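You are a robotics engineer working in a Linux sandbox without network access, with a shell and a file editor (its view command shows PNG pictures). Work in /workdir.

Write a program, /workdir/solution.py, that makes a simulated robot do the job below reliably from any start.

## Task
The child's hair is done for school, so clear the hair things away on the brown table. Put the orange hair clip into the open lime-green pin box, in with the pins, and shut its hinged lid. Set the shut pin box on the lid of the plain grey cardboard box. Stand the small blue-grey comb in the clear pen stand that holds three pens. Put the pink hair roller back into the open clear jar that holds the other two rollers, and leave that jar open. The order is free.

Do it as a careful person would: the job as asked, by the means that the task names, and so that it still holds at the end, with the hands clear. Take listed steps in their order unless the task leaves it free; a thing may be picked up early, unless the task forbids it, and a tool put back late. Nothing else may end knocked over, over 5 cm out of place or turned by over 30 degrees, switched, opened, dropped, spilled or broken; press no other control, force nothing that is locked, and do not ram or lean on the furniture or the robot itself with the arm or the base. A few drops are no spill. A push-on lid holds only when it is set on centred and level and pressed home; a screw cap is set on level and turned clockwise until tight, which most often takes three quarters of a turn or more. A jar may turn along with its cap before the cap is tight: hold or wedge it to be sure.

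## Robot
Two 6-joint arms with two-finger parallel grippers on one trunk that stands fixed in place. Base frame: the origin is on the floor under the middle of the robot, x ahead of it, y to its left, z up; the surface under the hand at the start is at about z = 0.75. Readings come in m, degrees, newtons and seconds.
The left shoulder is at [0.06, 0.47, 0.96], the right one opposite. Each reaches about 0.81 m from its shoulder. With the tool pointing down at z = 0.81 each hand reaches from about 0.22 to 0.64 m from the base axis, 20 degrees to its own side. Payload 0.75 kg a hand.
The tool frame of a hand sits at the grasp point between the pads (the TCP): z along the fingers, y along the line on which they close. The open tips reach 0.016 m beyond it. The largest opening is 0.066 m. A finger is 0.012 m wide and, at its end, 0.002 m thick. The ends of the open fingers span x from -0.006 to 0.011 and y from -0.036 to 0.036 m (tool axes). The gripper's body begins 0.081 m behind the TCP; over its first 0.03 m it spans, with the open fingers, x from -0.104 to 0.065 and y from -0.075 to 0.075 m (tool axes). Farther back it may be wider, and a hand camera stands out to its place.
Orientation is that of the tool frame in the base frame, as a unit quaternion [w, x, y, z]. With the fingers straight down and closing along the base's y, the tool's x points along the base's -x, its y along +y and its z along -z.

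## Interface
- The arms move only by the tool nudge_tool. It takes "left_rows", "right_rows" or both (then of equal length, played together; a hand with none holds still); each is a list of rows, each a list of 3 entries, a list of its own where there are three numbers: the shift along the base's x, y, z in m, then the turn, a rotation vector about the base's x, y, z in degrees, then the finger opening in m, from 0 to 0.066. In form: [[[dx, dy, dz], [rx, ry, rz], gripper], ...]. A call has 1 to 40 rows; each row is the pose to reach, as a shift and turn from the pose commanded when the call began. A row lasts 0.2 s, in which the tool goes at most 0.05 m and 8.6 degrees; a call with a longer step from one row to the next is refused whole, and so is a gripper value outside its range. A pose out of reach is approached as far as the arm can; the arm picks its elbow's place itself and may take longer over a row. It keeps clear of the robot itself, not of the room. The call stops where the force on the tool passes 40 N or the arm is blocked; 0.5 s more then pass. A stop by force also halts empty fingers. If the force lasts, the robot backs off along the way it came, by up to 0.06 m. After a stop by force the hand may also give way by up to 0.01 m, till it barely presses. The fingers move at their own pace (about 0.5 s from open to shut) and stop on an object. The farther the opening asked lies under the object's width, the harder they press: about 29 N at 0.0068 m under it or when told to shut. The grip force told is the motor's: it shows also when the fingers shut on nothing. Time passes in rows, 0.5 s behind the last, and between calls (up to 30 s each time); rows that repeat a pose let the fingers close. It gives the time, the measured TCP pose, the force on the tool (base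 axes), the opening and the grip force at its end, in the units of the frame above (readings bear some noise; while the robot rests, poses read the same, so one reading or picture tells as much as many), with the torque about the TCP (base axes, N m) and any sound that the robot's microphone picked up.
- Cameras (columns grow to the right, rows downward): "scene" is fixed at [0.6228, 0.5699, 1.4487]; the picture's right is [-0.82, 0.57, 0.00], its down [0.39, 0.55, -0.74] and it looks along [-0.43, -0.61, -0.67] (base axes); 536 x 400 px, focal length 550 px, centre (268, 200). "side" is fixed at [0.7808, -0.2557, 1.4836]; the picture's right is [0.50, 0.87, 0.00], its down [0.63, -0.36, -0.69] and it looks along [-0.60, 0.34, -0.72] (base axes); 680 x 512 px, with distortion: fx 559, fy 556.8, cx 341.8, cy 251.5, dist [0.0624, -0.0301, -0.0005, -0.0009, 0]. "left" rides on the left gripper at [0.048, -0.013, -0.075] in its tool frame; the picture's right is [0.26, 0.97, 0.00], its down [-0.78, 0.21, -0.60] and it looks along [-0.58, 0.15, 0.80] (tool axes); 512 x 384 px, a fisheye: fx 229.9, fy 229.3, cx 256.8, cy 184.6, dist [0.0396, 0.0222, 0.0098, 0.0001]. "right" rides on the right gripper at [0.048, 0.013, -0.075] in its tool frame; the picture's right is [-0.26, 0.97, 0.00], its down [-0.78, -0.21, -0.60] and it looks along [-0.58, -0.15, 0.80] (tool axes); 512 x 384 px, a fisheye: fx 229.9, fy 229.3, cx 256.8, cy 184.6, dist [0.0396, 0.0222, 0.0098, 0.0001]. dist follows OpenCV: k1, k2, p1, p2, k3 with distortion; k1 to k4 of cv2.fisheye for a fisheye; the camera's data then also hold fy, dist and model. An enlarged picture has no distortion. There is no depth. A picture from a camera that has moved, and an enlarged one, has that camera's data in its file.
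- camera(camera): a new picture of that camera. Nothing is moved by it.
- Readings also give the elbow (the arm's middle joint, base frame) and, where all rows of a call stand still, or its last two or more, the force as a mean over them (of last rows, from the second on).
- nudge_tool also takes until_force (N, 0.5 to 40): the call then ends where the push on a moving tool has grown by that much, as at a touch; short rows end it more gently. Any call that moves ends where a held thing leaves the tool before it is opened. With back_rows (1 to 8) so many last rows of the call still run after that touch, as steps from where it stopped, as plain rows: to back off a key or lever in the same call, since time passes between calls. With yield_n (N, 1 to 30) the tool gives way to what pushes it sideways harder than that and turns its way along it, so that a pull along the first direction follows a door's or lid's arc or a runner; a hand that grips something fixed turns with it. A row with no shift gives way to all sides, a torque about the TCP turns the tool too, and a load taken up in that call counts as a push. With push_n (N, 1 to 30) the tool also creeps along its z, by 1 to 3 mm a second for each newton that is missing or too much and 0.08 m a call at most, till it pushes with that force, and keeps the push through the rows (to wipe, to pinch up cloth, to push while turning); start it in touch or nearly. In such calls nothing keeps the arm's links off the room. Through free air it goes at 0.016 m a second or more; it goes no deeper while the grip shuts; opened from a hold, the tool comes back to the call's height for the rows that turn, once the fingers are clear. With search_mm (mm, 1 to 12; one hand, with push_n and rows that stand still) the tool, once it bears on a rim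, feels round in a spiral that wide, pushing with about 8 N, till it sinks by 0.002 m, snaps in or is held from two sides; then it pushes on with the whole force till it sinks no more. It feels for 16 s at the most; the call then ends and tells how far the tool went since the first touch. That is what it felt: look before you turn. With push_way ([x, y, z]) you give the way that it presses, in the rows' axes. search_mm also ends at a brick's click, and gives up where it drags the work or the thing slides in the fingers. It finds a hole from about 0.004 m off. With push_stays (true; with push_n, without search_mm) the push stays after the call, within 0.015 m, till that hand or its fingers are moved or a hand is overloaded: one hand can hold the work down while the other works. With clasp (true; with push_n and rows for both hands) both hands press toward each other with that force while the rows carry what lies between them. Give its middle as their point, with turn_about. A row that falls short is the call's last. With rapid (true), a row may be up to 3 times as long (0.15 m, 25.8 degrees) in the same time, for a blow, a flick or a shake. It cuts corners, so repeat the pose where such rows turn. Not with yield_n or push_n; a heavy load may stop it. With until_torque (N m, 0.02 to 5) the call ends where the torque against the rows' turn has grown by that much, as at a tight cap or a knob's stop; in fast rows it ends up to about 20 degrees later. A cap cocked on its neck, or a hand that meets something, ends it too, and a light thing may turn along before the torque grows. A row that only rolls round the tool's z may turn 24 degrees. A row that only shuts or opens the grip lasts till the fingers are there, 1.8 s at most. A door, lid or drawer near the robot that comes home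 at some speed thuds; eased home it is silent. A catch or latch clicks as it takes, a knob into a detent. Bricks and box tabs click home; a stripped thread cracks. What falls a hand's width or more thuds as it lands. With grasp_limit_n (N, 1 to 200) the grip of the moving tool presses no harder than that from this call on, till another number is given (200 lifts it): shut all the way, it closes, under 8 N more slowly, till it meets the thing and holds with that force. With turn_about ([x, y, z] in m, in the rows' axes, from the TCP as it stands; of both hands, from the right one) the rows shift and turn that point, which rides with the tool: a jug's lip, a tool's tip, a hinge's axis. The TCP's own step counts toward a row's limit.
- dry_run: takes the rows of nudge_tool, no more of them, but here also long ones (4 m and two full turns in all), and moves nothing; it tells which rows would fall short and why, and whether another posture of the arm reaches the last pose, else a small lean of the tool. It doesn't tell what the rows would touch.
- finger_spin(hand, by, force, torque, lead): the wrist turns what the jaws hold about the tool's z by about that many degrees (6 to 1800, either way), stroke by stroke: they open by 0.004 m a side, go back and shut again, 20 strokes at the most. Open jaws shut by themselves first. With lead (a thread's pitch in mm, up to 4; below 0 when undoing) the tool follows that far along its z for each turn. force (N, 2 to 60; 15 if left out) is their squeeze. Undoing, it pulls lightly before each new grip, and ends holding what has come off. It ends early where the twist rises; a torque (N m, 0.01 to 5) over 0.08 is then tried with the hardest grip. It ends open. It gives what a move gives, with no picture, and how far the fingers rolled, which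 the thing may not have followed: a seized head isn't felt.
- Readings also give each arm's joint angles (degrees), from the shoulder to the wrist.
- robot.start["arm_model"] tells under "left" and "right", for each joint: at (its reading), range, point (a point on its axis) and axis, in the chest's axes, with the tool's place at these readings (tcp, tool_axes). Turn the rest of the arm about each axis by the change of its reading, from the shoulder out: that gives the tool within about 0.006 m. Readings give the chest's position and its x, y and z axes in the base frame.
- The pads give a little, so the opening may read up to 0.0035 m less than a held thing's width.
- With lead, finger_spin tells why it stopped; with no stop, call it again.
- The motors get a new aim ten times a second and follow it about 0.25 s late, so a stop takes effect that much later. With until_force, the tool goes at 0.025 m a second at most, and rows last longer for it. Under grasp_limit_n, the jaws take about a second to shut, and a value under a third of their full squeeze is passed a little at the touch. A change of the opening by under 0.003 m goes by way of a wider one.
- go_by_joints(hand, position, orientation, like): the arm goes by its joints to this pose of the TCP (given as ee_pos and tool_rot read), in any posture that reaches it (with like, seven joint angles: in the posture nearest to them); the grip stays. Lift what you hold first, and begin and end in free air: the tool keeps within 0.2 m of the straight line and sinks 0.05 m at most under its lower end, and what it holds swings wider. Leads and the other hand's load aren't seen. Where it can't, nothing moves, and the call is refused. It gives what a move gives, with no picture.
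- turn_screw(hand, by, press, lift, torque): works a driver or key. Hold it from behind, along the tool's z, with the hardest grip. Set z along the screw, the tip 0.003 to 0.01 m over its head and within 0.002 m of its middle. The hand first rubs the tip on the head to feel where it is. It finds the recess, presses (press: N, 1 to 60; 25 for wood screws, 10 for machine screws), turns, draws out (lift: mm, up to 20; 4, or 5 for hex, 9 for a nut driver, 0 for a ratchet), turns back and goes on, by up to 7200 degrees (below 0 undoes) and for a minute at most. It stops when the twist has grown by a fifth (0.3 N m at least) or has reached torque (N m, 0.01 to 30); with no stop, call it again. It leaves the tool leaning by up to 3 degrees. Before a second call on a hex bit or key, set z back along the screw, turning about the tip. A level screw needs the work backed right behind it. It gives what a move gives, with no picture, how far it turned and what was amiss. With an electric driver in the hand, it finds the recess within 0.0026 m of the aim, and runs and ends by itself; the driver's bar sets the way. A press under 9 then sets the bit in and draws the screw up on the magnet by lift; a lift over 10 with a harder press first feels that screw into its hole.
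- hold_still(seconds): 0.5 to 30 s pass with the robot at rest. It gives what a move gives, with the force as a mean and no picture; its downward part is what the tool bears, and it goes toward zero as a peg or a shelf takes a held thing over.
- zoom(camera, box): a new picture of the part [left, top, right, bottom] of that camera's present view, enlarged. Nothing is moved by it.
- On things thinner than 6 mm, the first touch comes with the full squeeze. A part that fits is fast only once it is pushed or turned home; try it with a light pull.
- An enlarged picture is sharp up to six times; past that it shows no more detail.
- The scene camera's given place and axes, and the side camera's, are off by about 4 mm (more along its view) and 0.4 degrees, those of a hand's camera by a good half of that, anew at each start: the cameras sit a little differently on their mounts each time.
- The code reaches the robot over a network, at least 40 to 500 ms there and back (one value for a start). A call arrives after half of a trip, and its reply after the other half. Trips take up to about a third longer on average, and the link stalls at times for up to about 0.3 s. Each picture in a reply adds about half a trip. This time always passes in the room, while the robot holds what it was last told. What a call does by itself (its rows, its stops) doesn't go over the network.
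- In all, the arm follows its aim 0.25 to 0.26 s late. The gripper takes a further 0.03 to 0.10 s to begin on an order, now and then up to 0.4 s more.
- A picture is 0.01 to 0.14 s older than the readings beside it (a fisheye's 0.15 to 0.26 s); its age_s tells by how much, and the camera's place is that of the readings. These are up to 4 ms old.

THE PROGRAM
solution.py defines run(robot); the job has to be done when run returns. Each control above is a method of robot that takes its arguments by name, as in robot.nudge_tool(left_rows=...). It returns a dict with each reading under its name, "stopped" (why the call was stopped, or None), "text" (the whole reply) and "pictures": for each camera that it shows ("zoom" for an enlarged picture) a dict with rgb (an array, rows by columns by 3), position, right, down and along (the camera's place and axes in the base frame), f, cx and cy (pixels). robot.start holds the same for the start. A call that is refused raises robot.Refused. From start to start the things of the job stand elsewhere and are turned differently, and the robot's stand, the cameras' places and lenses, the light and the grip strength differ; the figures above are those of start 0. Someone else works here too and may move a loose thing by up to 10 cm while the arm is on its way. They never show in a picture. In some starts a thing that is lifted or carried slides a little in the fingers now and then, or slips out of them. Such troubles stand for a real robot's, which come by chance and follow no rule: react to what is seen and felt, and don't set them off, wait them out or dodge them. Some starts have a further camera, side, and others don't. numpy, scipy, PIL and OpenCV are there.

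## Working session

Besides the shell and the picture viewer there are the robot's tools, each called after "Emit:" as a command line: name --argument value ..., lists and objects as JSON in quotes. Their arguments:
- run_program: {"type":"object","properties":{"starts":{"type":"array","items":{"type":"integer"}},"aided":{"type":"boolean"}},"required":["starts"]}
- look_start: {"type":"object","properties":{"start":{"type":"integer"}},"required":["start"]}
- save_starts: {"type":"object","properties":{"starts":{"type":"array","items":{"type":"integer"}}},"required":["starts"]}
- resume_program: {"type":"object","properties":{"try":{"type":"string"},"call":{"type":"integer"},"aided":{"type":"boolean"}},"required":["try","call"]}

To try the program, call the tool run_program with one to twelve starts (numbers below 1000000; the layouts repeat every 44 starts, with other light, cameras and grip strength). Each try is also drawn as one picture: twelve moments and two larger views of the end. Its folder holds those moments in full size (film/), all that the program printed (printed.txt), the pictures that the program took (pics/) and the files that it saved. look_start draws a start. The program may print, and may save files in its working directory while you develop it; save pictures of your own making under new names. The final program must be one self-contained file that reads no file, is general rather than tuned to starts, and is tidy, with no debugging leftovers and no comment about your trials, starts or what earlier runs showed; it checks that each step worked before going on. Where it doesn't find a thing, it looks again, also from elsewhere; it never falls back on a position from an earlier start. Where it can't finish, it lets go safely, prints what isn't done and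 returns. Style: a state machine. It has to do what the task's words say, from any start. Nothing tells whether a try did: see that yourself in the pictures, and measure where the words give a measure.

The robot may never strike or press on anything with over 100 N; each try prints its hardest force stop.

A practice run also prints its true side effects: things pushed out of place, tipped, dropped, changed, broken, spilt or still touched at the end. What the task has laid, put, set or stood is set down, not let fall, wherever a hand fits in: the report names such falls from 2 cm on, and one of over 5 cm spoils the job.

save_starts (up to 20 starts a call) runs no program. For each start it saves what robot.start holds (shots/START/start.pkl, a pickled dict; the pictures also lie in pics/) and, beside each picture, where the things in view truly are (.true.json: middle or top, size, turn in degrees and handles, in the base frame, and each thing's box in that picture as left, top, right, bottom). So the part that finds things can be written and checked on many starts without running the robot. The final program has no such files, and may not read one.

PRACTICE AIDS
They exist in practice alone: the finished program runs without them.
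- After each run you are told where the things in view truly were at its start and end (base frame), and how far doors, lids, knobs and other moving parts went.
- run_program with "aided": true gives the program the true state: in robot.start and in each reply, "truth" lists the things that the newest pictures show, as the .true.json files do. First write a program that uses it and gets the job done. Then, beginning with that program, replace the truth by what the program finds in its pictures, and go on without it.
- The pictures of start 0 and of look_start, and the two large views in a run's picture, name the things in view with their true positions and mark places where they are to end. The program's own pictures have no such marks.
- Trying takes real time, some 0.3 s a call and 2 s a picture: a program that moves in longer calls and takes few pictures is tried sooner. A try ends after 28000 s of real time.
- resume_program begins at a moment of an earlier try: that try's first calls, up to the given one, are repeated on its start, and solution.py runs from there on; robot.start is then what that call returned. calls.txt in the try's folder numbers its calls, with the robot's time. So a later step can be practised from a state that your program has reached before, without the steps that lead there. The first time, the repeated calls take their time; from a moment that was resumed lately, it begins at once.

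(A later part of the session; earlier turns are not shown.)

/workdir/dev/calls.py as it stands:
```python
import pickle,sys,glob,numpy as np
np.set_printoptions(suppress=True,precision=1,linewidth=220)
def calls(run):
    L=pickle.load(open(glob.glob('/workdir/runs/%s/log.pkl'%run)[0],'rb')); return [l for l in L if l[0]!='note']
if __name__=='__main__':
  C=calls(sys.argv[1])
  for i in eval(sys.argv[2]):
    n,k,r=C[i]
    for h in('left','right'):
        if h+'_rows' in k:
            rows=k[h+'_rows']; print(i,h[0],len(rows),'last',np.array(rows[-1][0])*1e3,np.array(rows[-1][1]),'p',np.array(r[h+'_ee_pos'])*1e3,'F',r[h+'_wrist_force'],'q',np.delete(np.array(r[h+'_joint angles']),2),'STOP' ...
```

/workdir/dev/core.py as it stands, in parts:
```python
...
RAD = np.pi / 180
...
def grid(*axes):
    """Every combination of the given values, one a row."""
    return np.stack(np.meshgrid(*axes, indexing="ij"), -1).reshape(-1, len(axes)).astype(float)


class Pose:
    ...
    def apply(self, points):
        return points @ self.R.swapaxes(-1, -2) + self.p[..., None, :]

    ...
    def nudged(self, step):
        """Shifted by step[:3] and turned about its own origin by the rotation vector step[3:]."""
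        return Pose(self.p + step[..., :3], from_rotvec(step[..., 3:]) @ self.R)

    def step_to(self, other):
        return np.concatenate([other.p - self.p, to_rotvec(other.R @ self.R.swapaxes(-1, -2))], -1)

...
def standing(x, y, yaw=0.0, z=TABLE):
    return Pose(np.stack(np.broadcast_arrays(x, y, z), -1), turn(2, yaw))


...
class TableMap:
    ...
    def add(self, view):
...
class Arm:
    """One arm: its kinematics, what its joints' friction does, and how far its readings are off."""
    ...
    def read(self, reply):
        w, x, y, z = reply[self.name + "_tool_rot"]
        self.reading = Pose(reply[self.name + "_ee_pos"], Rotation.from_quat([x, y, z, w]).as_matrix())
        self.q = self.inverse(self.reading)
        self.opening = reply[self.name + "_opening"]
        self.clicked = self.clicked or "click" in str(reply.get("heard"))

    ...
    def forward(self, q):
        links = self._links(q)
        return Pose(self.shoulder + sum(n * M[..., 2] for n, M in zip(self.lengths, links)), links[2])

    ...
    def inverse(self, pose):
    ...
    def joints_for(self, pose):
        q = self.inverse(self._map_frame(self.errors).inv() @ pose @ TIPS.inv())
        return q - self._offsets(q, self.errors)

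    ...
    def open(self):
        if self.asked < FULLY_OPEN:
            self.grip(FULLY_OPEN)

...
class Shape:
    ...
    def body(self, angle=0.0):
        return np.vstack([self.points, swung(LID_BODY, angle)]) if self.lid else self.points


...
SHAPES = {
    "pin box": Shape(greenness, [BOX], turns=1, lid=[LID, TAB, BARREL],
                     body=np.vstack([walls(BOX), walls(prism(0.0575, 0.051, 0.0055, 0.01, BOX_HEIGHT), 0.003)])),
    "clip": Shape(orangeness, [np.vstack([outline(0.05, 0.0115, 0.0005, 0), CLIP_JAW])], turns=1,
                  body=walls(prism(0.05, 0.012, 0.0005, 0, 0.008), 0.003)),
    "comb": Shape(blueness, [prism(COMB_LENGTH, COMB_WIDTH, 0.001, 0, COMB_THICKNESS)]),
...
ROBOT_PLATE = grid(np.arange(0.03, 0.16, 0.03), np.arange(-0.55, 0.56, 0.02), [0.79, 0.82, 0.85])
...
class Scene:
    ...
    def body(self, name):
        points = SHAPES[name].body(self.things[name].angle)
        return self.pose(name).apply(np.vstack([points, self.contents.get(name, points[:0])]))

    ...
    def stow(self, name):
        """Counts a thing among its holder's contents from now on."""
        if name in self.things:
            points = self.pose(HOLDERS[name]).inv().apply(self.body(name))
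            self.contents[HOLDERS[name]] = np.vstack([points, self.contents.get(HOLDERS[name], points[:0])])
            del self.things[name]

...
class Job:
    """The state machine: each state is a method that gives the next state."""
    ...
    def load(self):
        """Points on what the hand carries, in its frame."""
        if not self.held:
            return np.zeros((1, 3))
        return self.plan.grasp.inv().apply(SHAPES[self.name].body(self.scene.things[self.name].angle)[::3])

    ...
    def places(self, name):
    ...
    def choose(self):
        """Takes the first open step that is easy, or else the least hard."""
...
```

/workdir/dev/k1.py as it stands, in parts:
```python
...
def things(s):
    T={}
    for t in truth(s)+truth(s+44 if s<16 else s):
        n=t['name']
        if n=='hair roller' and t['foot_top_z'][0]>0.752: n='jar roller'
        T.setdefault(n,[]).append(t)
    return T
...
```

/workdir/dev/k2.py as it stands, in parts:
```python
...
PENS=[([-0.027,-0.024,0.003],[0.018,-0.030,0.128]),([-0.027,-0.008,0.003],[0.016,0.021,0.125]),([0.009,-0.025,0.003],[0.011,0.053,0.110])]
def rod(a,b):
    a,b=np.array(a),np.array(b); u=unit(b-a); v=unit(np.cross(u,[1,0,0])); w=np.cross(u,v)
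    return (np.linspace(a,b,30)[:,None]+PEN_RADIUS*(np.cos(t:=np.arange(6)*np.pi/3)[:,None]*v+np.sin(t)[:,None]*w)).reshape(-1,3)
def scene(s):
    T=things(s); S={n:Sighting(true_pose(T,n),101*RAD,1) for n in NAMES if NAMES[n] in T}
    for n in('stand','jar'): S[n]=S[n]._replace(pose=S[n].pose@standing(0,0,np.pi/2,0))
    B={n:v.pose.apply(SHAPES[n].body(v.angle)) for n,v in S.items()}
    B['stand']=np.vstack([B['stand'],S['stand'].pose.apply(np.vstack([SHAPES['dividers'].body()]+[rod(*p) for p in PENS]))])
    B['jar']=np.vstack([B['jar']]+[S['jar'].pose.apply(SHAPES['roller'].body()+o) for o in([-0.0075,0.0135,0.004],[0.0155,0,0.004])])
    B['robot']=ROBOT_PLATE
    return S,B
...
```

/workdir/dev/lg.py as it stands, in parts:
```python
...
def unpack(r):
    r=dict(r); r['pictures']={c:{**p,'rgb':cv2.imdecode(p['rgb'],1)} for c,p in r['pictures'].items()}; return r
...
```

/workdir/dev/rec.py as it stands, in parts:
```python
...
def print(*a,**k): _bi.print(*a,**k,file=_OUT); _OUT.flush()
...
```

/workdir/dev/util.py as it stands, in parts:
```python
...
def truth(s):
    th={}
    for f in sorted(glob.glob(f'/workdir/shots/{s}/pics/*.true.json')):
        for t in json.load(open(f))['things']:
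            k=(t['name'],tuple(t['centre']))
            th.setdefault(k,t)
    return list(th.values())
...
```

```bash
cd /workdir/dev; cat k1.py k3.py util.py; cat s1.py v1.py; ls ../v | head -50; df -h /workdir | tail -1; du -sh ../runs
```

```text
from lg import *
from util import *
st=load(0); R=type('R',(),{'start':st}); arms=[Arm(R,h) for h in('left','right')]
def things(s):
    T={}
    for t in truth(s)+truth(s+44 if s<16 else s):
        n=t['name']
        if n=='hair roller' and t['foot_top_z'][0]>0.752: n='jar roller'
        T.setdefault(n,[]).append(t)
    return T
def grasps(rolls,z,pm=55):
    g=grid([0,np.pi],np.arange(-pm,pm+1,5)*RAD,np.array(rolls)*RAD)
    return Pose([0,0,z],turn(2,g[:,0])@turn(0,g[:,2])@turn(1,g[:,1])@DOWNWARD),g
def ok(a,P): return (a.slack(a.joints_for(P))>0)&(a.slack(a.joints_for(P.shifted(-0.05*P.R[...,2])))>0)
if __name__=='__main__':
  for s in range(44):
    T=things(s); out='%2d'%s
    if 'orange hair clip' not in T: print(s,'no clip in view'); continue
    B,C,G,Ro=(true_pose(T,n) for n in('pin box','clip','grey box','roller'))
    for n,P in(('box',B),('clip',C)):
        out+=' | %s (%.2f %5.2f)'%(n,*P.p[:2])
        for a in arms:
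            d=(P.p-a.shoulder)[:2]; rel=wrap(2*(P.yaw-np.arctan2(d[1],d[0])))/2/RAD
            need=[r for r in (0,5,10,15,20,25,30,40) if ok(a,P@grasps([-r,r],0.005)[0]).any()]
            out+=' %s %.2f %3.0f° roll %2s'%(a.name[0],norm(d),rel,need[0] if need else '-')
    out+=' | grey '+' '.join('%.2f'%norm((G.p-a.shoulder)[:2]) for a in arms)+' | roller '+' '.join('%.2f'%norm((Ro.p-a.shoulder)[:2]) for a in arms)
    print(out)
from k2 import *
for s in (0,1,2,3,4,5,9,14,20,27):
    S,B=scene(s); a=arms[0]; st=S['stand'].pose; c=S['comb'].pose
    print(s,'stand',st.p[:2],round(st.yaw/RAD),'comb',c.p[:2],round(c.yaw/RAD), 'rel', (st.inv()@c).p[:2], round((st.inv()@c).yaw/RAD), 'jar rel',(st.inv()@S['jar'].pose).p[:2])
    if s>3: continue
    g=grasps_of('comb',S['comb']); H=c@g.hands; pc=picking_costs(a,g,c,pts(B))
    inward=-np.sign(g.hands.p[:,0])*g.hands.R[:,0,2]
    for end in(1,-1):
      for cam in (1,-1):
        m=(np.sign(g.hands.p[:,0])==end)&(np.sign(-end*g.hands.R[:,0,0]*1.0)==cam)&(inward>0)
        o=np.argsort(inward[m]); print('  end',end,'cam',cam,' '.join('%2.0f:%.1f/%.0f'%(np.arcsin(i)/RAD,k,sl) for i,k,sl in zip(inward[m][o],pc[m][o],a.slack(a.joints_for(H[m]))[o]/RAD)))
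    for az in (180,0,90,-90):
      for flip in (0,180):
        t=np.arange(30,81,10)*RAD
        P=st@Pose([0.026,0,0.09],turn(2,az*RAD)@turn(1,-t)@turn(2,flip*RAD)@DOWNWARD)
        print('  place az',az,'flip',flip,a.slack(a.joints_for(P))/RAD,a.slack(a.joints_for(P.shifted(0.09*UP)))/RAD)
import pickle, json, glob, os, numpy as np, cv2
def load(s):
    return pickle.load(open(f'/workdir/shots/{s}/start.pkl','rb'))
def truth(s):
    th={}
    for f in sorted(glob.glob(f'/workdir/shots/{s}/pics/*.true.json')):
        for t in json.load(open(f))['things']:
            k=(t['name'],tuple(t['centre']))
            th.setdefault(k,t)
    return list(th.values())
def sheet(ims,cols,name,labels=None):
    h=max(i.shape[0] for i in ims); w=max(i.shape[1] for i in ims)
    rows=(len(ims)+cols-1)//cols
    S=np.zeros((rows*h,cols*w,3),np.uint8)
    for k,i in enumerate(ims):
        y,x=(k//cols)*h,(k%cols)*w
        S[y:y+i.shape[0],x:x+i.shape[1]]=i
        if labels: cv2.putText(S,str(labels[k]),(x+4,y+16),cv2.FONT_HERSHEY_SIMPLEX,0.55,(255,255,0),2)
    cv2.imwrite(name,S[...,::-1])
from lg import *
import time,core
ims=[];lab=[]
for s in SETS:
    T,V=dataset(s); W=[v for v in V if v.info['name']=='survey']+[V[1]]
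    S=Scene(); t0=time.time()
    for v in W[::-1]: S.table.add(v)
    out=''
    for n in CONVINCING:
        t1=time.time(); ok=S.find(n,W)
        if NAMES[n] not in T: continue
        P=true_pose(T,n)
        out+=' | %s '%n+('%.0fmm q%.2f %.0fs'%(norm(S.pose(n).p-P.p)*1e3,S.things[n].quality,time.time()-t1) if ok else 'NONE')
    print(s,out,'rings',S.study_jar(W))
    S.map_clutter(W)
    out='     '
    for n in CONVINCING:
        for v in [v for v in V if v.info['name'].startswith(NAMES[n])]:
            if n not in S.things: continue
            b=S.things[n]; t1=time.time(); ok=S.follow(n,[v]); out+=' | %s %s %.1fmm q%.2f %.1fs'%(n,'' if ok else 'LOST',norm(S.pose(n).p-b.pose.p)*1e3,S.things[n].quality,time.time()-t1); S.things[n]=b
    print(out,len(S.clutter))
    im=np.zeros((330,500,3),np.uint8); P=S.points(); P=P[np.argsort(P[:,2])]
    def px(p): return int((0.56-p[1])*500),int((0.82-p[0])*500)
    for p in S.free_spots('roller')[0].p[::12]: cv2.circle(im,px(p),1,(255,255,255),-1)
    for p in P: cv2.circle(im,px(p),2,cv2.applyColorMap(np.uint8([[np.clip((p[2]-TABLE)/0.14*255,0,255)]]),cv2.COLORMAP_TURBO)[0,0,::-1].tolist(),-1)
    ims.append(im); lab.append(s)
sheet(ims[:6],3,'../v/a.png',lab)
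from vw import *
V=run_views(17)
IN=grid(*[np.arange(-0.03,0.031,0.003)]*2,np.arange(0.02,0.08,0.006))
for a,b in((0.25,0.2),(0.28,0.22),(0.3,0.25)):
  def deep(view):
    _,rg,gb=view.cue(View.tones); return 10*np.minimum(-gb-a,-rg-b)
  for ids in((20,23),(162,165)):
    vs=[V[i] for i in ids]; st=vs[0].things['stand'].pose
    s=strength(vs,deep,st.apply(IN)); print(a,b,ids,np.sort(s)[[-1,-10,-30,-100]],(s>0.3).sum())
  out=[]
  for k in SETS:
    T,W=dataset(k); st=true_pose(T,'stand')
    W=sorted(W,key=lambda v:norm(v.pose.p-st.p))[:2]
    s=strength(W,deep,st.apply(IN)); out.append((s>0.3).sum())
  print(out)
a.png
b.png
box.png
clip.png
r30.txt
r4.txt
set0.pkl
set14.pkl
set20.pkl
set27.pkl
set3.pkl
set4.pkl
set5.pkl
set9.pkl
/dev/vda        252G  2.4G   79G   3% /
704M	../runs
```

```bash
cd /workdir/dev; python3 - <<'E'
from util import *
for t in truth(1): print({k:v for k,v in t.items() if k!='box'})
E
```

```text
{'name': 'orange hair clip', 'centre': [0.506, -0.211, 0.751], 'size': [0.05, 0.012, 0.002], 'yaw': 165.0, 'tilt': 0, 'foot_top_z': [0.75, 0.752]}
{'name': 'pin box', 'centre': [0.636, -0.175, 0.76], 'size': [0.063, 0.057, 0.02], 'yaw': 109.0, 'tilt': 0, 'foot_top_z': [0.75, 0.77]}
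{'name': 'pin box lid', 'centre': [0.599, -0.187, 0.799], 'handles': [[0.594, -0.189, 0.831]], 'moves': 'turns', 'axis': [0.32, -0.95, 0.0], 'pivot': [0.608, -0.184, 0.77], 'now': 101.1, 'shut_open': [0.0, 115.0]}
{'name': 'gift box lid', 'centre': [0.601, 0.092, 0.811], 'size': [0.072, 0.092, 0.005], 'yaw': -45.0, 'tilt': 0, 'foot_top_z': [0.808, 0.813]}
{'name': 'fine comb', 'centre': [0.284, 0.001, 0.751], 'size': [0.029, 0.003, 0.098], 'yaw': -45.0, 'tilt': 90, 'foot_top_z': [0.75, 0.753]}
{'name': 'pen stand', 'centre': [0.382, 0.141, 0.788], 'size': [0.069, 0.069, 0.077], 'yaw': -45.0, 'tilt': 0, 'foot_top_z': [0.75, 0.827]}
{'name': 'hair roller', 'centre': [0.556, -0.128, 0.78], 'size': [0.022, 0.021, 0.06], 'yaw': 38.0, 'tilt': 0, 'foot_top_z': [0.75, 0.81]}
{'name': 'roller jar', 'centre': [0.46, 0.035, 0.794], 'size': [0.067, 0.067, 0.089], 'yaw': -45.0, 'tilt': 0, 'foot_top_z': [0.75, 0.839]}
{'name': 'pen', 'centre': [0.396, 0.118, 0.811], 'size': [0.008, 0.008, 0.122], 'yaw': -46.0, 'tilt': 21, 'foot_top_z': [0.753, 0.87]}
{'name': 'pen', 'centre': [0.373, 0.141, 0.812], 'size': [0.008, 0.008, 0.126], 'yaw': -42.0, 'tilt': 23, 'foot_top_z': [0.752, 0.873]}
{'name': 'pen', 'centre': [0.381, 0.157, 0.808], 'size': [0.008, 0.008, 0.135], 'yaw': -44.0, 'tilt': 38, 'foot_top_z': [0.752, 0.864]}
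{'name': 'hair roller', 'centre': [0.445, 0.04, 0.784], 'size': [0.022, 0.021, 0.06], 'yaw': -100.0, 'tilt': 0, 'foot_top_z': [0.754, 0.814]}
{'name': 'hair roller', 'centre': [0.471, 0.046, 0.784], 'size': [0.022, 0.021, 0.06], 'yaw': -100.0, 'tilt': 0, 'foot_top_z': [0.754, 0.814]}
{'name': 'charging plug', 'centre': [0.445, 0.225, 0.753], 'size': [0.011, 0.006, 0.022], 'yaw': -174.0, 'tilt': 90, 'foot_top_z': [0.75, 0.756]}
{'name': 'gift box', 'centre': [0.601, 0.092, 0.779], 'size': [0.07, 0.09, 0.058], 'yaw': -45.0, 'tilt': 0, 'foot_top_z': [0.75, 0.808]}
{'name': 'folded notice', 'centre': [0.304, 0.366, 0.765], 'corners': [[0.328, 0.448, 0.75], [0.253, 0.441, 0.75], [0.27, 0.282, 0.75], [0.344, 0.289, 0.75]], 'top_z': 0.807, 'own_corners': [[0.27, 0.282, 0.75], [0.295, 0.284, 0.807], [0.279, 0.443, 0.807], [0.253, 0.441, 0.75]], 'lies_open': 0.53}
```

```bash
cd /workdir/dev; cat > k4.py <<'E'
# offline: plans the whole job on true places. usage: k4.py 'starts' [elbow low]
from k2 import *
import core
KNOWN=set(NAMES.values())|{'pin box lid','pen','gift box','jar roller','hair pin','orange hair clip jaw'}
def setup(s,low=None):
    st=load(s); R=type('R',(),{'start':st}); job=Job(R); T=things(s); S,B=scene(s); sc=job.scene
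    if len(S)<7: return None
    sc.things=S; extra=[ROBOT_PLATE]
    sc.contents['stand']=np.vstack([SHAPES['dividers'].body()]+[rod(*p) for p in PENS])
    sc.contents['jar']=np.vstack([SHAPES['roller'].body()+o for o in([-0.0075,0.0135,0.004],[0.0155,0,0.004])])
    for n,L in T.items():
        t=L[0]
        if n in KNOWN: continue
        if 'own_corners' in t:
            for c in (np.array(t['own_corners']),np.array(t['corners'])*[1,1,0]+[0,0,0.79]):
                u,v=grid(np.linspace(0,1,8),np.linspace(0,1,20)).T[:,:,None]; extra.append((c[0]*(1-u)+c[1]*u)*(1-v)+(c[3]*(1-u)+c[2]*u)*v)
    sc.clutter=np.vstack(extra)
    if low:
        for a in job.arms: a.low[2]=low*RAD
    job.use=lambda arm:setattr(job,'arm',arm)
    return job
def sim(s,low=None):
    job=setup(s,low)
    if job is None: return '%2d incomplete'%s
    sc=job.scene; out='%2d'%s
    for k in range(12):
        try: r=job.choose()
        except Trouble as t: return out+' TROUBLE '+str(t)
        if r==job.finish: return out
        p,n=job.plan,job.name; a=p.arm
        def d(H): return '%.0f/e%.0f'%(np.arccos(-H.R[2,2])/RAD,a.joints_for(H)[2]/RAD)
        if p.grasp is None:
            out+=' | lid %s %.1f %s'%(a.name[0],p.cost,d(p.place)); sc.things[n]=sc.things[n]._replace(angle=0.0); sc.latched=True; job.done.add('lid'); continue
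        out+=' | %s%s %s %.1f %s>%s'%(n[-4:].strip(),'' if job.holder else '*',a.name[0],p.cost,d(sc.pose(n)@p.grasp),d(p.place@p.grasp))
        pose=p.place if job.holder else standing(*p.place.apply(SHAPES[n].solids[0]).mean(0)[:2],p.place.yaw)
        sc.things[n]=sc.things[n]._replace(pose=pose)
        if job.holder: job.done.add(n); sc.stow(n)
    return out+' ENDLESS'
if __name__=='__main__':
    for s in eval(sys.argv[1]): print(sim(s,float(sys.argv[2]) if len(sys.argv)>2 else None),flush=True)
E
export OMP_NUM_THREADS=1 OPENBLAS_NUM_THREADS=1; (time python3 k4.py 'range(44)' 26 > ../v/k26.txt) 2>&1 | grep real & (python3 k4.py 'range(44)' 46 > ../v/k46.txt); wait; cat ../v/k46.txt
```

```text
real	4m26.281s
 0 | ller l 5.4 24/e61>24/e85 | comb l 3.2 5/e117>75/e134 | clip r 3.8 5/e88>5/e76 | lid r 0.5 30/e122 | box l 4.6 30/e63>30/e68
 1 | ller* r 8.8 18/e65>18/e88 | ller l 5.4 24/e63>24/e70 | comb l 2.7 5/e78>75/e72 TROUBLE no way is seen to put the clip into the pin box
 2 | ller l 5.9 18/e78>18/e82 | comb l 3.2 10/e137>70/e136 | clip r 4.6 21/e96>21/e63 | lid r 0.4 15/e83 | box l 5.6 25/e60>25/e62
 3 | ller l 8.3 30/e52>30/e90 | comb l 2.7 5/e96>75/e93 | clip r 6.6 26/e74>37/e54 | box* r 8.0 37/e52>37/e63 | lid l 1.6 30/e71 | box l 4.7 25/e72>25/e74
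 4 | ller* r 8.6 12/e70>12/e76 | ller l 5.4 24/e63>24/e70 | comb l 2.7 5/e78>75/e72 | clip r 5.1 10/e81>17/e57 | lid r 0.7 45/e59 | box* r 9.3 15/e65>15/e79 | box l 5.2 35/e61>35/e61
 5 | ller* r 10.3 12/e110>12/e79 | ller l 6.9 24/e81>24/e57 | comb l 3.0 5/e116>75/e119 | clip r 3.6 10/e135>10/e85 | lid r 0.4 15/e97 | box r 5.2 40/e117>40/e60
 6 | ller* r 8.4 12/e63>12/e67 | ller l 5.1 18/e63>18/e81 | comb l 2.7 5/e97>75/e93 | clip r 7.6 31/e57>42/e63 | lid r 1.3 45/e54 | box* r 10.2 30/e54>30/e79 | box l 5.0 25/e76>25/e60
 7 | ller* r 8.4 12/e65>12/e77 | ller l 5.1 18/e61>18/e82 | comb l 2.7 5/e94>75/e87 | clip r 5.5 31/e68>26/e59 | lid r 0.9 45/e74 | box* r 9.1 20/e59>20/e89 | box l 5.1 25/e56>25/e62
 8 | ller l 6.4 24/e70>24/e66 | comb l 3.0 5/e97>75/e114 | clip r 4.2 5/e78>5/e106 | lid r 0.4 15/e95 | box r 5.1 25/e66>25/e59
 9 | ller l 5.2 18/e65>18/e79 | comb l 3.2 10/e137>70/e136 | clip r 3.9 16/e115>16/e60 | lid l 0.4 30/e92 | box* r 8.6 10/e59>10/e63 | box l 4.5 30/e65>30/e59
10 | ller l 5.5 24/e74>24/e78 | comb l 3.2 10/e137>70/e136 | clip r 6.0 20/e119>34/e55 | lid l 0.4 30/e82 | box* l 8.6 10/e76>10/e83 | box l 4.8 25/e95>25/e59
11 | ller* r 8.5 12/e75>12/e73 | ller l 5.4 24/e63>24/e71 | comb l 2.7 5/e78>75/e72 | clip r 5.5 26/e95>26/e50 | lid r 0.5 30/e66 | box* r 9.2 35/e77>35/e70 | box l 5.0 25/e69>25/e57
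12 | ller l 5.7 18/e96>18/e81 | comb l 3.2 5/e117>75/e134 | clip r 5.0 21/e97>21/e62 | lid r 0.5 30/e89 | box r 4.8 45/e91>45/e60
13 | ller l 6.2 24/e53>24/e87 | comb l 2.7 5/e96>75/e93 | clip r 7.7 28/e79>37/e59 | box* r 10.5 37/e47>37/e76 | lid l 2.0 30/e65 | box l 4.7 25/e68>25/e74
14 | ller l 5.1 18/e83>18/e82 | comb l 3.2 5/e117>75/e134 | clip r 3.7 5/e95>5/e63 | lid r 0.4 30/e69 | box r 6.7 45/e118>45/e67
15 | ller l 5.2 24/e87>24/e83 | comb l 3.2 5/e117>75/e134 | clip r 3.2 10/e89>10/e64 | lid r 0.8 30/e55 | box r 5.3 45/e115>45/e67
16 | ller l 5.1 18/e81>18/e83 | comb l 3.2 5/e117>75/e134 | clip r 3.5 10/e80>10/e93 | lid r 0.4 15/e125 | box r 5.0 45/e121>45/e60
17 | ller* r 8.3 18/e64>18/e63 | ller l 5.2 18/e64>18/e96 | comb l 2.7 5/e110>75/e105 | clip* r 9.2 5/e74>5/e58 | clip l 5.7 21/e64>32/e59 | lid l 10.0 46/e50 | box l 4.5 30/e64>30/e94
18 | ller* r 8.8 12/e62>12/e82 | ller l 5.4 24/e63>24/e70 | comb l 2.7 5/e78>75/e72 | clip r 10.2 35/e48>25/e61 | lid r 0.9 45/e74 | box* r 9.6 20/e61>20/e85 | box l 5.5 25/e67>25/e57
19 | ller* r 8.7 12/e82>12/e91 | ller l 5.4 24/e60>24/e70 | comb l 2.7 5/e78>75/e72 | clip r 5.6 40/e70>29/e56 | box* r 8.3 28/e55>28/e91 | box* r 6.0 9/e73>9/e73 | box* r 6.0 9/e73>9/e73 | box* r 6.0 9/e73>9/e73 | box* r 6.0 9/e73>9/e73 | box* r 6.0 9/e73>9/e73 | box* r 6.0 9/e73>9/e73 | box* r 6.0 9/e73>9/e73 ENDLESS
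20 | ller* r 8.6 12/e73>12/e80 | ller l 5.4 24/e63>24/e70 | comb l 2.7 5/e79>75/e72 TROUBLE no way is seen to put the clip into the pin box
21 | ller l 8.9 30/e52>30/e65 | comb l 3.0 5/e97>75/e114 | clip r 3.6 25/e72>14/e93 | lid r 0.4 15/e128 | box r 4.7 35/e121>35/e61
22 | ller l 5.7 18/e72>18/e85 | comb l 3.2 5/e117>75/e134 | clip r 3.7 16/e92>16/e71 | lid r 0.4 15/e99 | box r 5.4 45/e129>45/e56
23 | ller l 5.1 18/e99>18/e94 | comb l 4.7 0/e132>80/e149 | clip r 4.0 20/e104>9/e59 | lid r 0.9 45/e68 | box* r 8.0 10/e69>10/e63 | box l 4.5 20/e62>20/e64
24 | comb l 2.8 5/e82>75/e79 | clip r 12.9 46/e68>45/e51 | lid r 0.6 30/e77 TROUBLE no way is seen to put the roller into the jar or to set the pin box on the grey box
25 | ller l 5.5 24/e63>24/e69 | comb l 2.8 5/e82>75/e79 | clip r 4.6 25/e54>14/e64 | lid r 1.0 45/e78 | box* r 9.4 10/e65>10/e56 | box l 5.5 35/e56>35/e60
26 | ller l 10.4 24/e52>24/e71 | comb l 2.8 5/e82>75/e79 | clip r 10.2 28/e48>37/e48 | lid r 0.8 45/e82 | box* r 10.2 35/e56>35/e86 | box l 5.9 25/e114>25/e54
27 | ller l 5.2 18/e65>18/e81 | comb l 2.7 5/e96>75/e93 | clip r 4.8 21/e57>21/e59 | lid r 0.4 30/e64 | box* r 8.8 20/e70>20/e68 | box l 5.6 20/e56>20/e64
28 | ller* r 9.2 12/e64>12/e75 | ller l 5.1 18/e72>18/e82 | comb l 2.7 5/e94>75/e87 | clip r 5.5 12/e52>12/e69 | lid r 0.4 15/e78 | box* r 8.1 10/e77>10/e75 | box l 4.7 15/e60>15/e64
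29 | ller l 5.6 24/e61>24/e88 | comb l 2.7 5/e96>75/e93 | clip r 3.0 10/e72>10/e68 | lid l 2.9 30/e68 | box l 4.8 30/e60>30/e66
30 | ller* r 8.6 30/e61>30/e83 | ller l 5.1 18/e61>18/e82 | comb l 2.7 5/e94>75/e87 TROUBLE no way is seen to put the clip into the pin box
31 | ller l 5.5 24/e78>24/e87 | comb l 2.7 5/e96>75/e93 | clip r 3.9 26/e80>26/e65 | lid r 0.4 30/e80 | box* r 8.7 10/e61>10/e73 | box l 5.0 15/e77>15/e58
32 | ller l 7.6 30/e54>30/e72 | comb l 2.8 5/e82>75/e79 | box* r 5.4 27/e55>27/e69 | clip r 3.5 10/e75>10/e58 | lid l 7.2 32/e68 | box l 5.2 35/e68>35/e60
33 | ller* r 8.4 12/e75>12/e67 | ller l 5.1 18/e61>18/e82 | comb l 2.7 5/e94>75/e87 | clip* r 18.7 12/e73>12/e66 | clip l 15.4 41/e92>53/e46 | lid r 0.5 30/e84 | box l 9.9 50/e50>50/e97
34 | ller l 13.8 36/e54>36/e97 | comb l 2.7 5/e94>75/e87 | box* r 7.1 20/e57>20/e91 | clip r 3.5 10/e64>10/e62 | lid r 0.4 15/e104 | box l 5.3 35/e57>35/e80
35 | ller l 5.2 18/e78>18/e96 | comb l 2.7 5/e110>75/e105 | clip r 9.5 41/e47>29/e64 | box* l 7.1 20/e61>20/e65 | lid l 1.2 19/e79 | box l 4.5 15/e77>15/e64
36 | ller* r 8.4 12/e82>12/e69 | ller l 5.1 18/e61>18/e82 | comb l 2.7 5/e94>75/e87 | clip r 4.4 16/e58>16/e61 | lid r 0.4 30/e64 | box* r 8.9 10/e64>10/e69 | box l 4.7 15/e60>15/e64
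37 | ller l 5.8 24/e63>24/e84 | comb l 2.7 5/e96>75/e93 | clip r 4.5 12/e60>22/e70 | lid r 0.4 30/e68 | box* r 8.6 10/e66>10/e64 | box l 4.8 25/e61>25/e60
38 | ller l 5.1 24/e82>24/e86 | comb l 2.7 5/e96>75/e93 | clip r 12.4 18/e47>12/e52 | lid r 0.4 30/e98 | box* r 8.7 15/e60>15/e66 | box l 4.6 15/e107>15/e60
39 | ller* r 8.7 12/e71>12/e83 | ller l 5.4 24/e63>24/e71 | comb l 2.7 5/e78>75/e72 | clip r 5.0 10/e83>26/e65 | lid r 5.5 32/e56 | box* r 9.3 30/e77>30/e76 | box l 5.4 35/e57>35/e62
40 | ller l 5.1 24/e86>24/e83 | comb l 3.2 5/e117>75/e134 | clip r 4.3 16/e106>16/e67 | lid r 0.4 30/e73 | box r 7.4 35/e98>35/e54
41 | ller l 5.5 24/e77>24/e89 | comb l 2.7 5/e94>75/e87 | clip r 3.7 5/e67>5/e70 | lid r 0.9 45/e79 | box* r 11.6 10/e81>10/e57 | box l 7.5 45/e54>45/e92
42 | ller l 5.7 18/e69>18/e81 | comb l 3.2 5/e117>75/e134 | clip r 4.0 16/e103>16/e57 | lid r 0.4 15/e90 | box l 4.6 35/e66>35/e62
43 | ller* r 8.6 12/e62>12/e79 | ller l 5.4 24/e63>24/e70 | comb l 2.7 5/e78>75/e72 | clip r 6.3 26/e74>37/e51 | lid r 1.4 45/e54 | box* r 11.1 30/e55>30/e89 | box l 5.0 25/e61>25/e57
```

```bash
cd /workdir/dev; grep -E "^( 1| 3|13|17|18|19|20|24|26|30|33|34|35|38) " ../v/k26.txt; grep -cE "TROUBLE|ENDLESS" ../v/k26.txt; python3 k1.py 2>/dev/null | grep -E "^( 1| 3|13|17|18|19|20|24|26|30|33|34|35|38) "
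```

```text
 1 | ller* r 8.5 12/e56>12/e82 | ller l 5.1 18/e53>18/e64 | comb l 2.7 5/e78>75/e72 | box* r 8.2 20/e38>20/e86 | clip r 3.2 10/e83>10/e65 | lid r 0.4 30/e113 | box l 4.8 25/e61>25/e57
 3 | ller l 6.1 24/e39>24/e86 | comb l 2.7 5/e96>75/e93 | clip r 6.6 26/e74>37/e54 | box* r 7.9 37/e52>37/e64 | lid l 1.0 15/e56 | box l 4.6 25/e81>25/e48
13 | ller l 5.4 24/e53>24/e87 | comb l 2.7 5/e96>75/e93 | clip r 7.1 40/e62>29/e39 | box* r 8.9 28/e37>28/e77 | lid l 1.7 19/e56 | box l 4.6 25/e68>25/e48
17 | ller l 6.6 24/e40>24/e101 | comb l 2.7 5/e110>75/e105 | clip* r 8.6 20/e93>20/e64 | clip l 6.1 26/e56>26/e49 | lid l 9.3 46/e50 | box l 4.5 30/e64>30/e94
18 | ller* r 8.5 12/e54>12/e72 | ller l 5.1 18/e53>18/e63 | comb l 2.7 5/e78>75/e72 | clip r 9.6 35/e48>25/e61 | lid r 0.9 45/e74 | box* r 9.2 15/e52>15/e83 | box l 5.2 20/e61>20/e48
19 | ller* r 8.4 12/e75>12/e76 | ller l 5.1 18/e53>18/e63 | comb l 2.7 5/e78>75/e72 | clip r 5.4 35/e68>24/e48 | box* r 8.2 28/e55>28/e91 | lid r 5.4 12/e37 | box l 4.8 25/e57>25/e57
20 | ller l 8.1 30/e43>30/e77 | comb l 2.7 5/e79>75/e72 | box* r 7.7 20/e40>20/e86 | clip r 4.3 25/e56>14/e62 | lid r 0.4 30/e113 | box l 4.8 25/e61>25/e57
24 | comb l 2.8 5/e82>75/e79 | clip r 12.9 46/e68>45/e51 | lid r 0.5 30/e77 TROUBLE no way is seen to put the roller into the jar or to set the pin box on the grey box
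26 | ller l 7.7 18/e38>18/e63 | comb l 2.8 5/e82>75/e79 | clip r 8.8 28/e48>37/e48 | lid r 0.8 45/e82 | box* r 9.2 35/e56>35/e86 | box l 4.8 20/e111>20/e44
30 | ller* r 8.4 24/e55>24/e75 | ller l 5.1 18/e55>18/e82 | comb l 2.7 5/e94>75/e87 | box* r 7.9 20/e35>20/e83 | clip r 3.7 5/e60>5/e62 | lid r 0.4 30/e110 | box l 4.6 25/e69>25/e48
33 | ller* r 8.3 12/e84>12/e83 | ller l 5.1 18/e53>18/e82 | comb l 2.7 5/e94>75/e87 | clip r 13.0 41/e89>37/e38 | lid r 0.4 30/e84 | box l 9.7 45/e43>45/e91
34 | ller* r 9.2 12/e81>12/e86 | ller l 5.6 18/e43>18/e82 | comb l 2.7 5/e94>75/e87 | clip* r 17.1 0/e51>0/e76 | clip l 11.8 23/e39>18/e32 | lid r 0.4 30/e93 | box l 6.1 10/e36>10/e56
35 | ller l 5.2 18/e78>18/e96 | comb l 2.7 5/e110>75/e105 | clip r 8.7 37/e44>24/e57 | lid l 8.0 32/e34 | box l 5.1 20/e54>20/e82
38 | ller l 5.1 24/e82>24/e86 | comb l 2.7 5/e96>75/e93 | clip r 9.5 19/e45>17/e47 | lid r 0.4 30/e98 | box* r 8.5 25/e62>25/e60 | box l 4.7 10/e105>10/e48
1
 1 | box (0.64 -0.17) l 0.86 -23° roll  - r 0.65  82° roll 15 | clip (0.51 -0.21) l 0.81  42° roll  - r 0.52 -45° roll  0 | grey 0.66 0.78 | roller 0.78 0.60
 3 | box (0.63 -0.07) l 0.78 -82° roll  - r 0.70  20° roll  0 | clip (0.51 -0.17) l 0.78  -9° roll  - r 0.54  82° roll  0 | grey 0.62 0.83 | roller 0.67 0.52
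13 | box (0.58 -0.02) l 0.71  32° roll  5 r 0.69 -52° roll 15 | clip (0.47 -0.11) l 0.71  14° roll  0 r 0.55 -82° roll  0 | grey 0.62 0.83 | roller 0.65 0.51
17 | box (0.56  0.03) l 0.66 -20° roll  0 r 0.71  74° roll 40 | clip (0.44 -0.10) l 0.69 -66° roll 25 r 0.53  14° roll  0 | grey 0.57 0.84 | roller 0.67 0.60
18 | box (0.54 -0.05) l 0.71  85° roll 40 r 0.64  -3° roll  0 | clip (0.66 -0.11) l 0.84  46° roll  - r 0.70 -29° roll  0 | grey 0.66 0.78 | roller 0.79 0.59
19 | box (0.65 -0.16) l 0.86  29° roll  - r 0.66 -46° roll  0 | clip (0.59 -0.20) l 0.86  24° roll  - r 0.60 -54° roll  0 | grey 0.66 0.78 | roller 0.75 0.53
20 | box (0.54 -0.03) l 0.69 -12° roll  0 r 0.65  78° roll 15 | clip (0.66 -0.22) l 0.92  57° roll  - r 0.65 -14° roll  0 | grey 0.66 0.78 | roller 0.68 0.55
24 | box (0.61 -0.11) l 0.80  35° roll  - r 0.65 -45° roll  0 | clip (0.66 -0.17) l 0.88  85° roll  - r 0.67  12° roll  0 | grey 0.67 0.83 | roller 0.73 0.51
26 | box (0.57 -0.05) l 0.73 -57° roll 40 r 0.67  38° roll  0 | clip (0.54 -0.11) l 0.75   3° roll  - r 0.60 -85° roll  0 | grey 0.67 0.83 | roller 0.65 0.65
30 | box (0.58 -0.09) l 0.76  -2° roll  - r 0.64 -85° roll 15 | clip (0.51 -0.18) l 0.80 -46° roll  - r 0.54  47° roll  0 | grey 0.61 0.78 | roller 0.70 0.62
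33 | box (0.57 -0.07) l 0.74  16° roll  - r 0.64 -69° roll 10 | clip (0.53 -0.16) l 0.79  58° roll  - r 0.56 -28° roll  0 | grey 0.61 0.78 | roller 0.71 0.53
34 | box (0.49 -0.02) l 0.65  21° roll  0 r 0.62 -75° roll  5 | clip (0.59 -0.28) l 0.92  34° roll  - r 0.57 -40° roll  0 | grey 0.61 0.78 | roller 0.67 0.53
35 | box (0.49 -0.00) l 0.64 -28° roll  0 r 0.64  58° roll  0 | clip (0.67 -0.16) l 0.87  23° roll  - r 0.68 -50° roll 10 | grey 0.57 0.84 | roller 0.56 0.55
38 | box (0.52 -0.13) l 0.75 -16° roll  - r 0.57  74° roll  0 | clip (0.52 -0.02) l 0.67   5° roll  0 r 0.64 -86° roll 15 | grey 0.62 0.83 | roller 0.57 0.57
```

```bash
cd /workdir/dev; cat > jr.py <<'E'
# joint aims of a call's rows (relative to the readings before it)
from lg import *
from calls import calls
def jr(run,i):
    C=calls(run); R=type('R',(),{'start':unpack(C[0][2])})
    k=C[i][1]; h='left' if 'left_rows' in k else 'right'; a=Arm(R,h); a.read(C[i-1][2]); q0=a.q.copy(); P=a.reading
    print(run,i,'from',q0/RAD,C[i-1][2][h+'_wrist_force']); last=q0
    for r in k[h+'_rows']:
        q=a.inverse(P.nudged(np.r_[r[0],np.array(r[1])*RAD])); print('    ',(q-last)/RAD,'e %.0f'%(q[2]/RAD)); last=q
    a.read(C[i][2]); print('  to',a.q/RAD,C[i][2][h+'_wrist_force'],C[i][2]['stopped'])
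np.set_printoptions(precision=1)
for a in sys.argv[1:]:
    r,i=a.split(':'); jr(r,int(i))
E
python3 jr.py 023_start1:190 023_start1:199 023_start3:263 023_start30:36 | cut -c1-330
```

```text
Traceback (most recent call last):
  File "/workdir/dev/jr.py", line 13, in <module>
    r,i=a.split(':'); jr(r,int(i))
                      ~~^^^^^^^^^^
  File "/workdir/dev/jr.py", line 6, in jr
    k=C[i][1]; h='left' if 'left_rows' in k else 'right'; a=Arm(R,h); a.read(C[i-1][2]); q0=a.q.copy(); P=a.reading
                                                                      ~~~~~~^^^^^^^^^^^
  File "/workdir/dev/core.py", line 405, in read
    w, x, y, z = reply[self.name + "_tool_rot"]
                 ~~~~~^^^^^^^^^^^^^^^^^^^^^^^^^
KeyError: 'left_tool_rot'
```

```bash
cd /workdir/dev; python3 - <<'E'
s=open('jr.py').read()
s=s.replace("a.read(C[i-1][2]); q0","j=max(j for j in range(i) if h+'_tool_rot' in C[j][2]); a.read(C[j][2]); q0").replace("C[i-1][2][h+'_wrist_force']","C[j][2][h+'_wrist_force']")
open('jr.py','w').write(s)
E
python3 jr.py 023_start1:190 023_start1:199 023_start3:263 023_start30:36 | cut -c1-330
```

```text
023_start1 190 from [-33.2  61.8  28.5   9.6  57.  154. ] [-31.1, 20.1, -1.5]
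     [ 0.1  0.2 -0.5  0.   0.4  0.2] e 28
     [0. 0. 0. 0. 0. 0.] e 28
     [-0.8 -4.   4.8  1.  -2.1 -1.6] e 33
     [-0.5 -1.7  3.4  0.7 -1.5 -1.2] e 36
     [-0.5 -1.7  3.4  0.7 -1.5 -1.2] e 40
     [-0.5 -1.7  3.4  0.7 -1.5 -1.2] e 43
     [-0.5 -1.7  3.4  0.7 -1.5 -1.2] e 46
     [-0.5 -1.7  3.4  0.7 -1.5 -1.2] e 50
     [-0.5 -1.7  3.4  0.7 -1.5 -1.2] e 53
     [-0.5 -1.7  3.4  0.7 -1.5 -1.2] e 57
     [-0.5 -1.7  3.4  0.7 -1.5 -1.2] e 60
     [-0.5 -1.7  3.4  0.7 -1.5 -1.2] e 64
     [-0.5 -1.7  3.4  0.7 -1.5 -1.2] e 67
     [-0.5 -1.7  3.4  0.7 -1.5 -1.2] e 71
     [0. 0. 0. 0. 0. 0.] e 71
     [0. 0. 0. 0. 0. 0.] e 71
  to [-33.4  60.4  32.3  10.1  55.4 153.2] [-29.1, 19.8, -2.8] stopped in row 5 (left hand): the force on the tool passed its limit at 40 N (the readings are from after the stop); the commanded pose is now the measured one
023_start1 199 from [-35.9  57.9  37.1  11.9  55.9 150.4] [-26.5, 18.9, -2.3]
     [ 0.  -0.1 -0.2  0.1  0.1  0. ] e 37
     [0. 0. 0. 0. 0. 0.] e 37
     [-3.4 -2.4  3.5  1.5 -1.5 -2.9] e 40
     [-3.2 -1.2  2.8  1.3 -1.2 -2.7] e 43
     [-3.2 -1.2  2.8  1.3 -1.2 -2.7] e 46
     [-3.2 -1.2  2.8  1.3 -1.2 -2.7] e 49
     [-3.2 -1.2  2.8  1.3 -1.2 -2.7] e 52
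     [-3.2 -1.2  2.8  1.3 -1.2 -2.7] e 54
     [-3.2 -1.2  2.8  1.3 -1.2 -2.7] e 57
     [-3.2 -1.2  2.8  1.3 -1.2 -2.7] e 60
     [-3.2 -1.2  2.8  1.3 -1.2 -2.7] e 63
     [0. 0. 0. 0. 0. 0.] e 63
     [-0.   3.3  0.   0.6 -1.  -0.8] e 63
     [-0.   1.   0.3  0.7 -1.1 -0.9] e 63
     [-0.   1.1  0.2  0.7 -1.1 -0.9] e 63
     [-0.   1.1  0.1  0.7 -1.  -0.9] e 63
  to [-40.   56.7  41.4  13.8  54.1 146.8] [-25.3, 23.3, -0.6] stopped in row 5 (left hand): the force on the tool passed its limit at 40 N (the readings are from after the stop); the commanded pose is now the measured one
023_start3 263 from [-31.2  51.7  37.7   2.1  81.  -63.4] [-22.6, 14.8, -4.1]
     [-0.  -0.1  0.2  0.1 -0.1 -0. ] e 38
     [0. 0. 0. 0. 0. 0.] e 38
     [ 0.2 -1.2  0.9 -0.1 -0.5  4.3] e 39
     [ 0.2 -1.2  0.8 -0.1 -0.5  4.3] e 40
     [ 0.1 -0.2  0.4  0.  -0.3  4.3] e 40
     [ 0.1 -0.2  0.4  0.  -0.3  4.3] e 40
     [ 0.1 -0.2  0.4  0.  -0.3  4.3] e 41
     [ 0.1 -0.2  0.4  0.  -0.3  4.3] e 41
     [ 0.1 -0.2  0.4  0.  -0.3  4.4] e 42
     [ 0.1 -0.2  0.4 -0.  -0.3  4.4] e 42
     [ 0.1 -0.2  0.5 -0.  -0.3  4.4] e 43
     [ 0.1 -0.2  0.4 -0.  -0.3  4.4] e 43
     [ 0.1 -0.2  0.5 -0.  -0.4  4.4] e 43
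     [ 0.1 -0.2  0.5 -0.  -0.4  4.4] e 44
     [ 0.1 -0.2  0.5 -0.1 -0.4  4.4] e 44
     [ 0.1 -0.2  0.4 -0.1 -0.4  4.4] e 45
     [ 0.1 -0.2  0.5 -0.1 -0.4  4.4] e 45
     [ 0.1 -0.2  0.4 -0.1 -0.3  4.4] e 46
     [ 0.1 -0.2  0.4 -0.1 -0.4  4.4] e 46
     [ 0.1 -0.2  0.4 -0.1 -0.3  4.4] e 47
     [ 0.1 -0.2  0.4 -0.1 -0.3  4.4] e 47
     [ 0.1 -0.2  0.4 -0.1 -0.3  4.4] e 47
     [ 0.1 -0.2  0.4 -0.1 -0.3  4.4] e 48
     [ 0.1 -0.2  0.4 -0.2 -0.3  4.4] e 48
     [ 0.1 -0.2  0.4 -0.2 -0.3  4.5] e 49
     [ 0.1 -0.2  0.3 -0.2 -0.3  4.5] e 49
     [ 0.1 -0.2  0.3 -0.2 -0.3  4.5] e 49
     [ 0.1 -0.1  0.3 -0.2 -0.2  4.5] e 50
  to [-30.9  51.7  39.2   1.5  80.2 -49.6] [-14.3, 8.2, -3.9] stopped in row 7 (left hand): the force on the tool passed its limit at 40 N (the readings are from after the stop); the commanded pose is now the measured one
023_start30 36 from [-48.5  61.7  34.5  -1.7  52.4  -5.5] [5.6, -6.5, -7.3]
     [ 0.1 -1.  -0.5 -0.2  1.5  0.3] e 34
     [-0.  -0.8 -0.7 -0.   1.5  0.1] e 33
     [-0.  -0.7 -0.9 -0.   1.6  0.1] e 32
     [-0.   2.4 -2.9 -0.   2.6  0.1] e 30
     [-0.   1.  -1.1 -0.   3.2  0.1] e 28
     [-0.   3.9 -2.8 -0.   5.9  0.1] e 26
     [0. 0. 0. 0. 0. 0.] e 26
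     [-0.9 -5.   5.7 -0.3 -3.1  0.7] e 31
     [-0.6 -2.1  3.2 -0.3 -1.9  0.7] e 35
     [-0.6 -2.1  3.3 -0.3 -1.9  0.7] e 38
     [-0.6 -2.1  3.3 -0.3 -1.9  0.7] e 41
     [-0.6 -2.1  3.3 -0.3 -1.9  0.7] e 44
     [-0.6 -2.1  3.3 -0.3 -1.9  0.7] e 48
     [-0.6 -2.1  3.3 -0.3 -1.9  0.7] e 51
     [-0.6 -2.1  3.3 -0.3 -1.9  0.7] e 54
     [-0.6 -2.1  3.3 -0.3 -1.9  0.7] e 58
     [-0.6 -2.1  3.3 -0.3 -1.9  0.7] e 61
     [-0.6 -2.1  3.3 -0.3 -1.9  0.7] e 64
     [-0.6 -2.1  3.3 -0.3 -1.9  0.7] e 68
     [-0.6 -2.1  3.3 -0.3 -2.   0.7] e 71
     [0. 0. 0. 0. 0. 0.] e 71
     [ 0.   3.4  0.2 -0.1 -1.6  0.1] e 71
     [ 0.   1.1  0.7 -0.1 -1.7  0.1] e 72
     [ 0.   1.1  0.6 -0.1 -1.7  0.1] e 72
     [ 0.   1.2  0.4 -0.1 -1.6  0.1] e 73
     [ 0.   1.3  0.3 -0.1 -1.6  0.1] e 73
  to [-49.1  60.2  31.2  -2.7  66.   -3.2] [-23.3, 26.9, -1.6] stopped in row 10 (left hand): the force on the tool passed its limit at 40 N (the readings are from after the stop); the commanded pose is now the measured one
```

```bash
cd /workdir/dev; cat > fs2.py <<'E'
from lg import *
from calls import calls
import glob
for d in sorted(glob.glob('/workdir/runs/02[3-9]*'))+sorted(glob.glob('/workdir/runs/015*')):
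    C=calls(d.split('/')[-1]); R=type('R',(),{'start':unpack(C[0][2])}); A={h:Arm(R,h) for h in('left','right')}; T={h:[] for h in A}
    for n,k,r in C:
        for h,a in A.items():
            if h+'_rows' in k:
                a.read(r); J=np.array([a.forward(a.q).step_to(a.forward(a.q+e)) for e in 1e-6*np.eye(6)])/1e-6
                T[h].append(J@np.r_[r[h+'_wrist_force'],r[h+'_torque']])
    for h in A:
        if len(T[h])>20: print(d[-11:],h[0],len(T[h]),'lo',np.percentile(T[h],3,axis=0),'hi',np.percentile(T[h],97,axis=0))
E
python3 fs2.py
```

```text
/023_start1 l 52 lo [-1.  -4.4 -4.9 -0.6 -2.7 -0.1] hi [2.  5.3 7.3 0.4 6.  0.1]
/023_start1 r 98 lo [-0.8 -3.8 -5.3 -0.3 -4.  -0.1] hi [1.4 4.5 5.9 0.3 4.8 0.1]
/023_start3 l 170 lo [-1.4 -4.  -6.3 -1.2 -4.3 -0.1] hi [2.8 5.2 7.  0.8 5.3 0.1]
/023_start3 r 62 lo [-1.3 -3.5 -4.4 -0.6 -3.5 -0.1] hi [1.6 3.5 6.4 0.3 4.6 0.1]
023_start30 l 137 lo [-1.9 -4.1 -7.  -0.6 -5.6 -0.1] hi [2.2 5.1 7.1 0.7 5.8 0.1]
023_start30 r 71 lo [-0.8 -3.6 -6.1 -0.3 -4.  -0.1] hi [0.9 4.4 7.  0.3 6.1 0.1]
/023_start4 l 88 lo [-1.9 -6.1 -6.4 -0.6 -5.  -0.1] hi [2.6 4.4 5.8 0.6 4.5 0.1]
/023_start4 r 90 lo [-1.3 -4.7 -4.6 -0.4 -3.8 -0.1] hi [2.2 4.2 5.9 0.4 4.6 0.1]
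015_start14 l 21 lo [-0.3 -2.4 -6.5 -0.2 -4.6 -0.1] hi [0.6 3.3 6.6 0.2 5.1 0.1]
015_start20 l 21 lo [-0.5 -3.6 -6.5 -0.3 -4.7 -0.1] hi [0.7 4.7 7.9 0.2 6.3 0. ]
015_start27 l 21 lo [-0.5 -2.7 -6.9 -0.3 -5.1 -0.1] hi [0.5 4.4 7.1 0.2 5.9 0.1]
/015_start3 l 21 lo [-0.5 -3.3 -7.6 -0.3 -5.8 -0.1] hi [0.6 4.6 8.2 0.2 6.3 0.1]
/015_start4 l 21 lo [-0.5 -2.8 -4.3 -0.3 -3.3 -0.1] hi [0.5 3.6 6.3 0.3 4.7 0.1]
/015_start5 l 21 lo [-0.5 -3.2 -6.8 -0.3 -5.6 -0.1] hi [0.6 4.6 8.  0.2 6.4 0.1]
/015_start9 l 21 lo [-0.9 -3.3 -6.4 -0.4 -4.4 -0.1] hi [0.5 4.  6.8 0.3 5.1 0.1]
```

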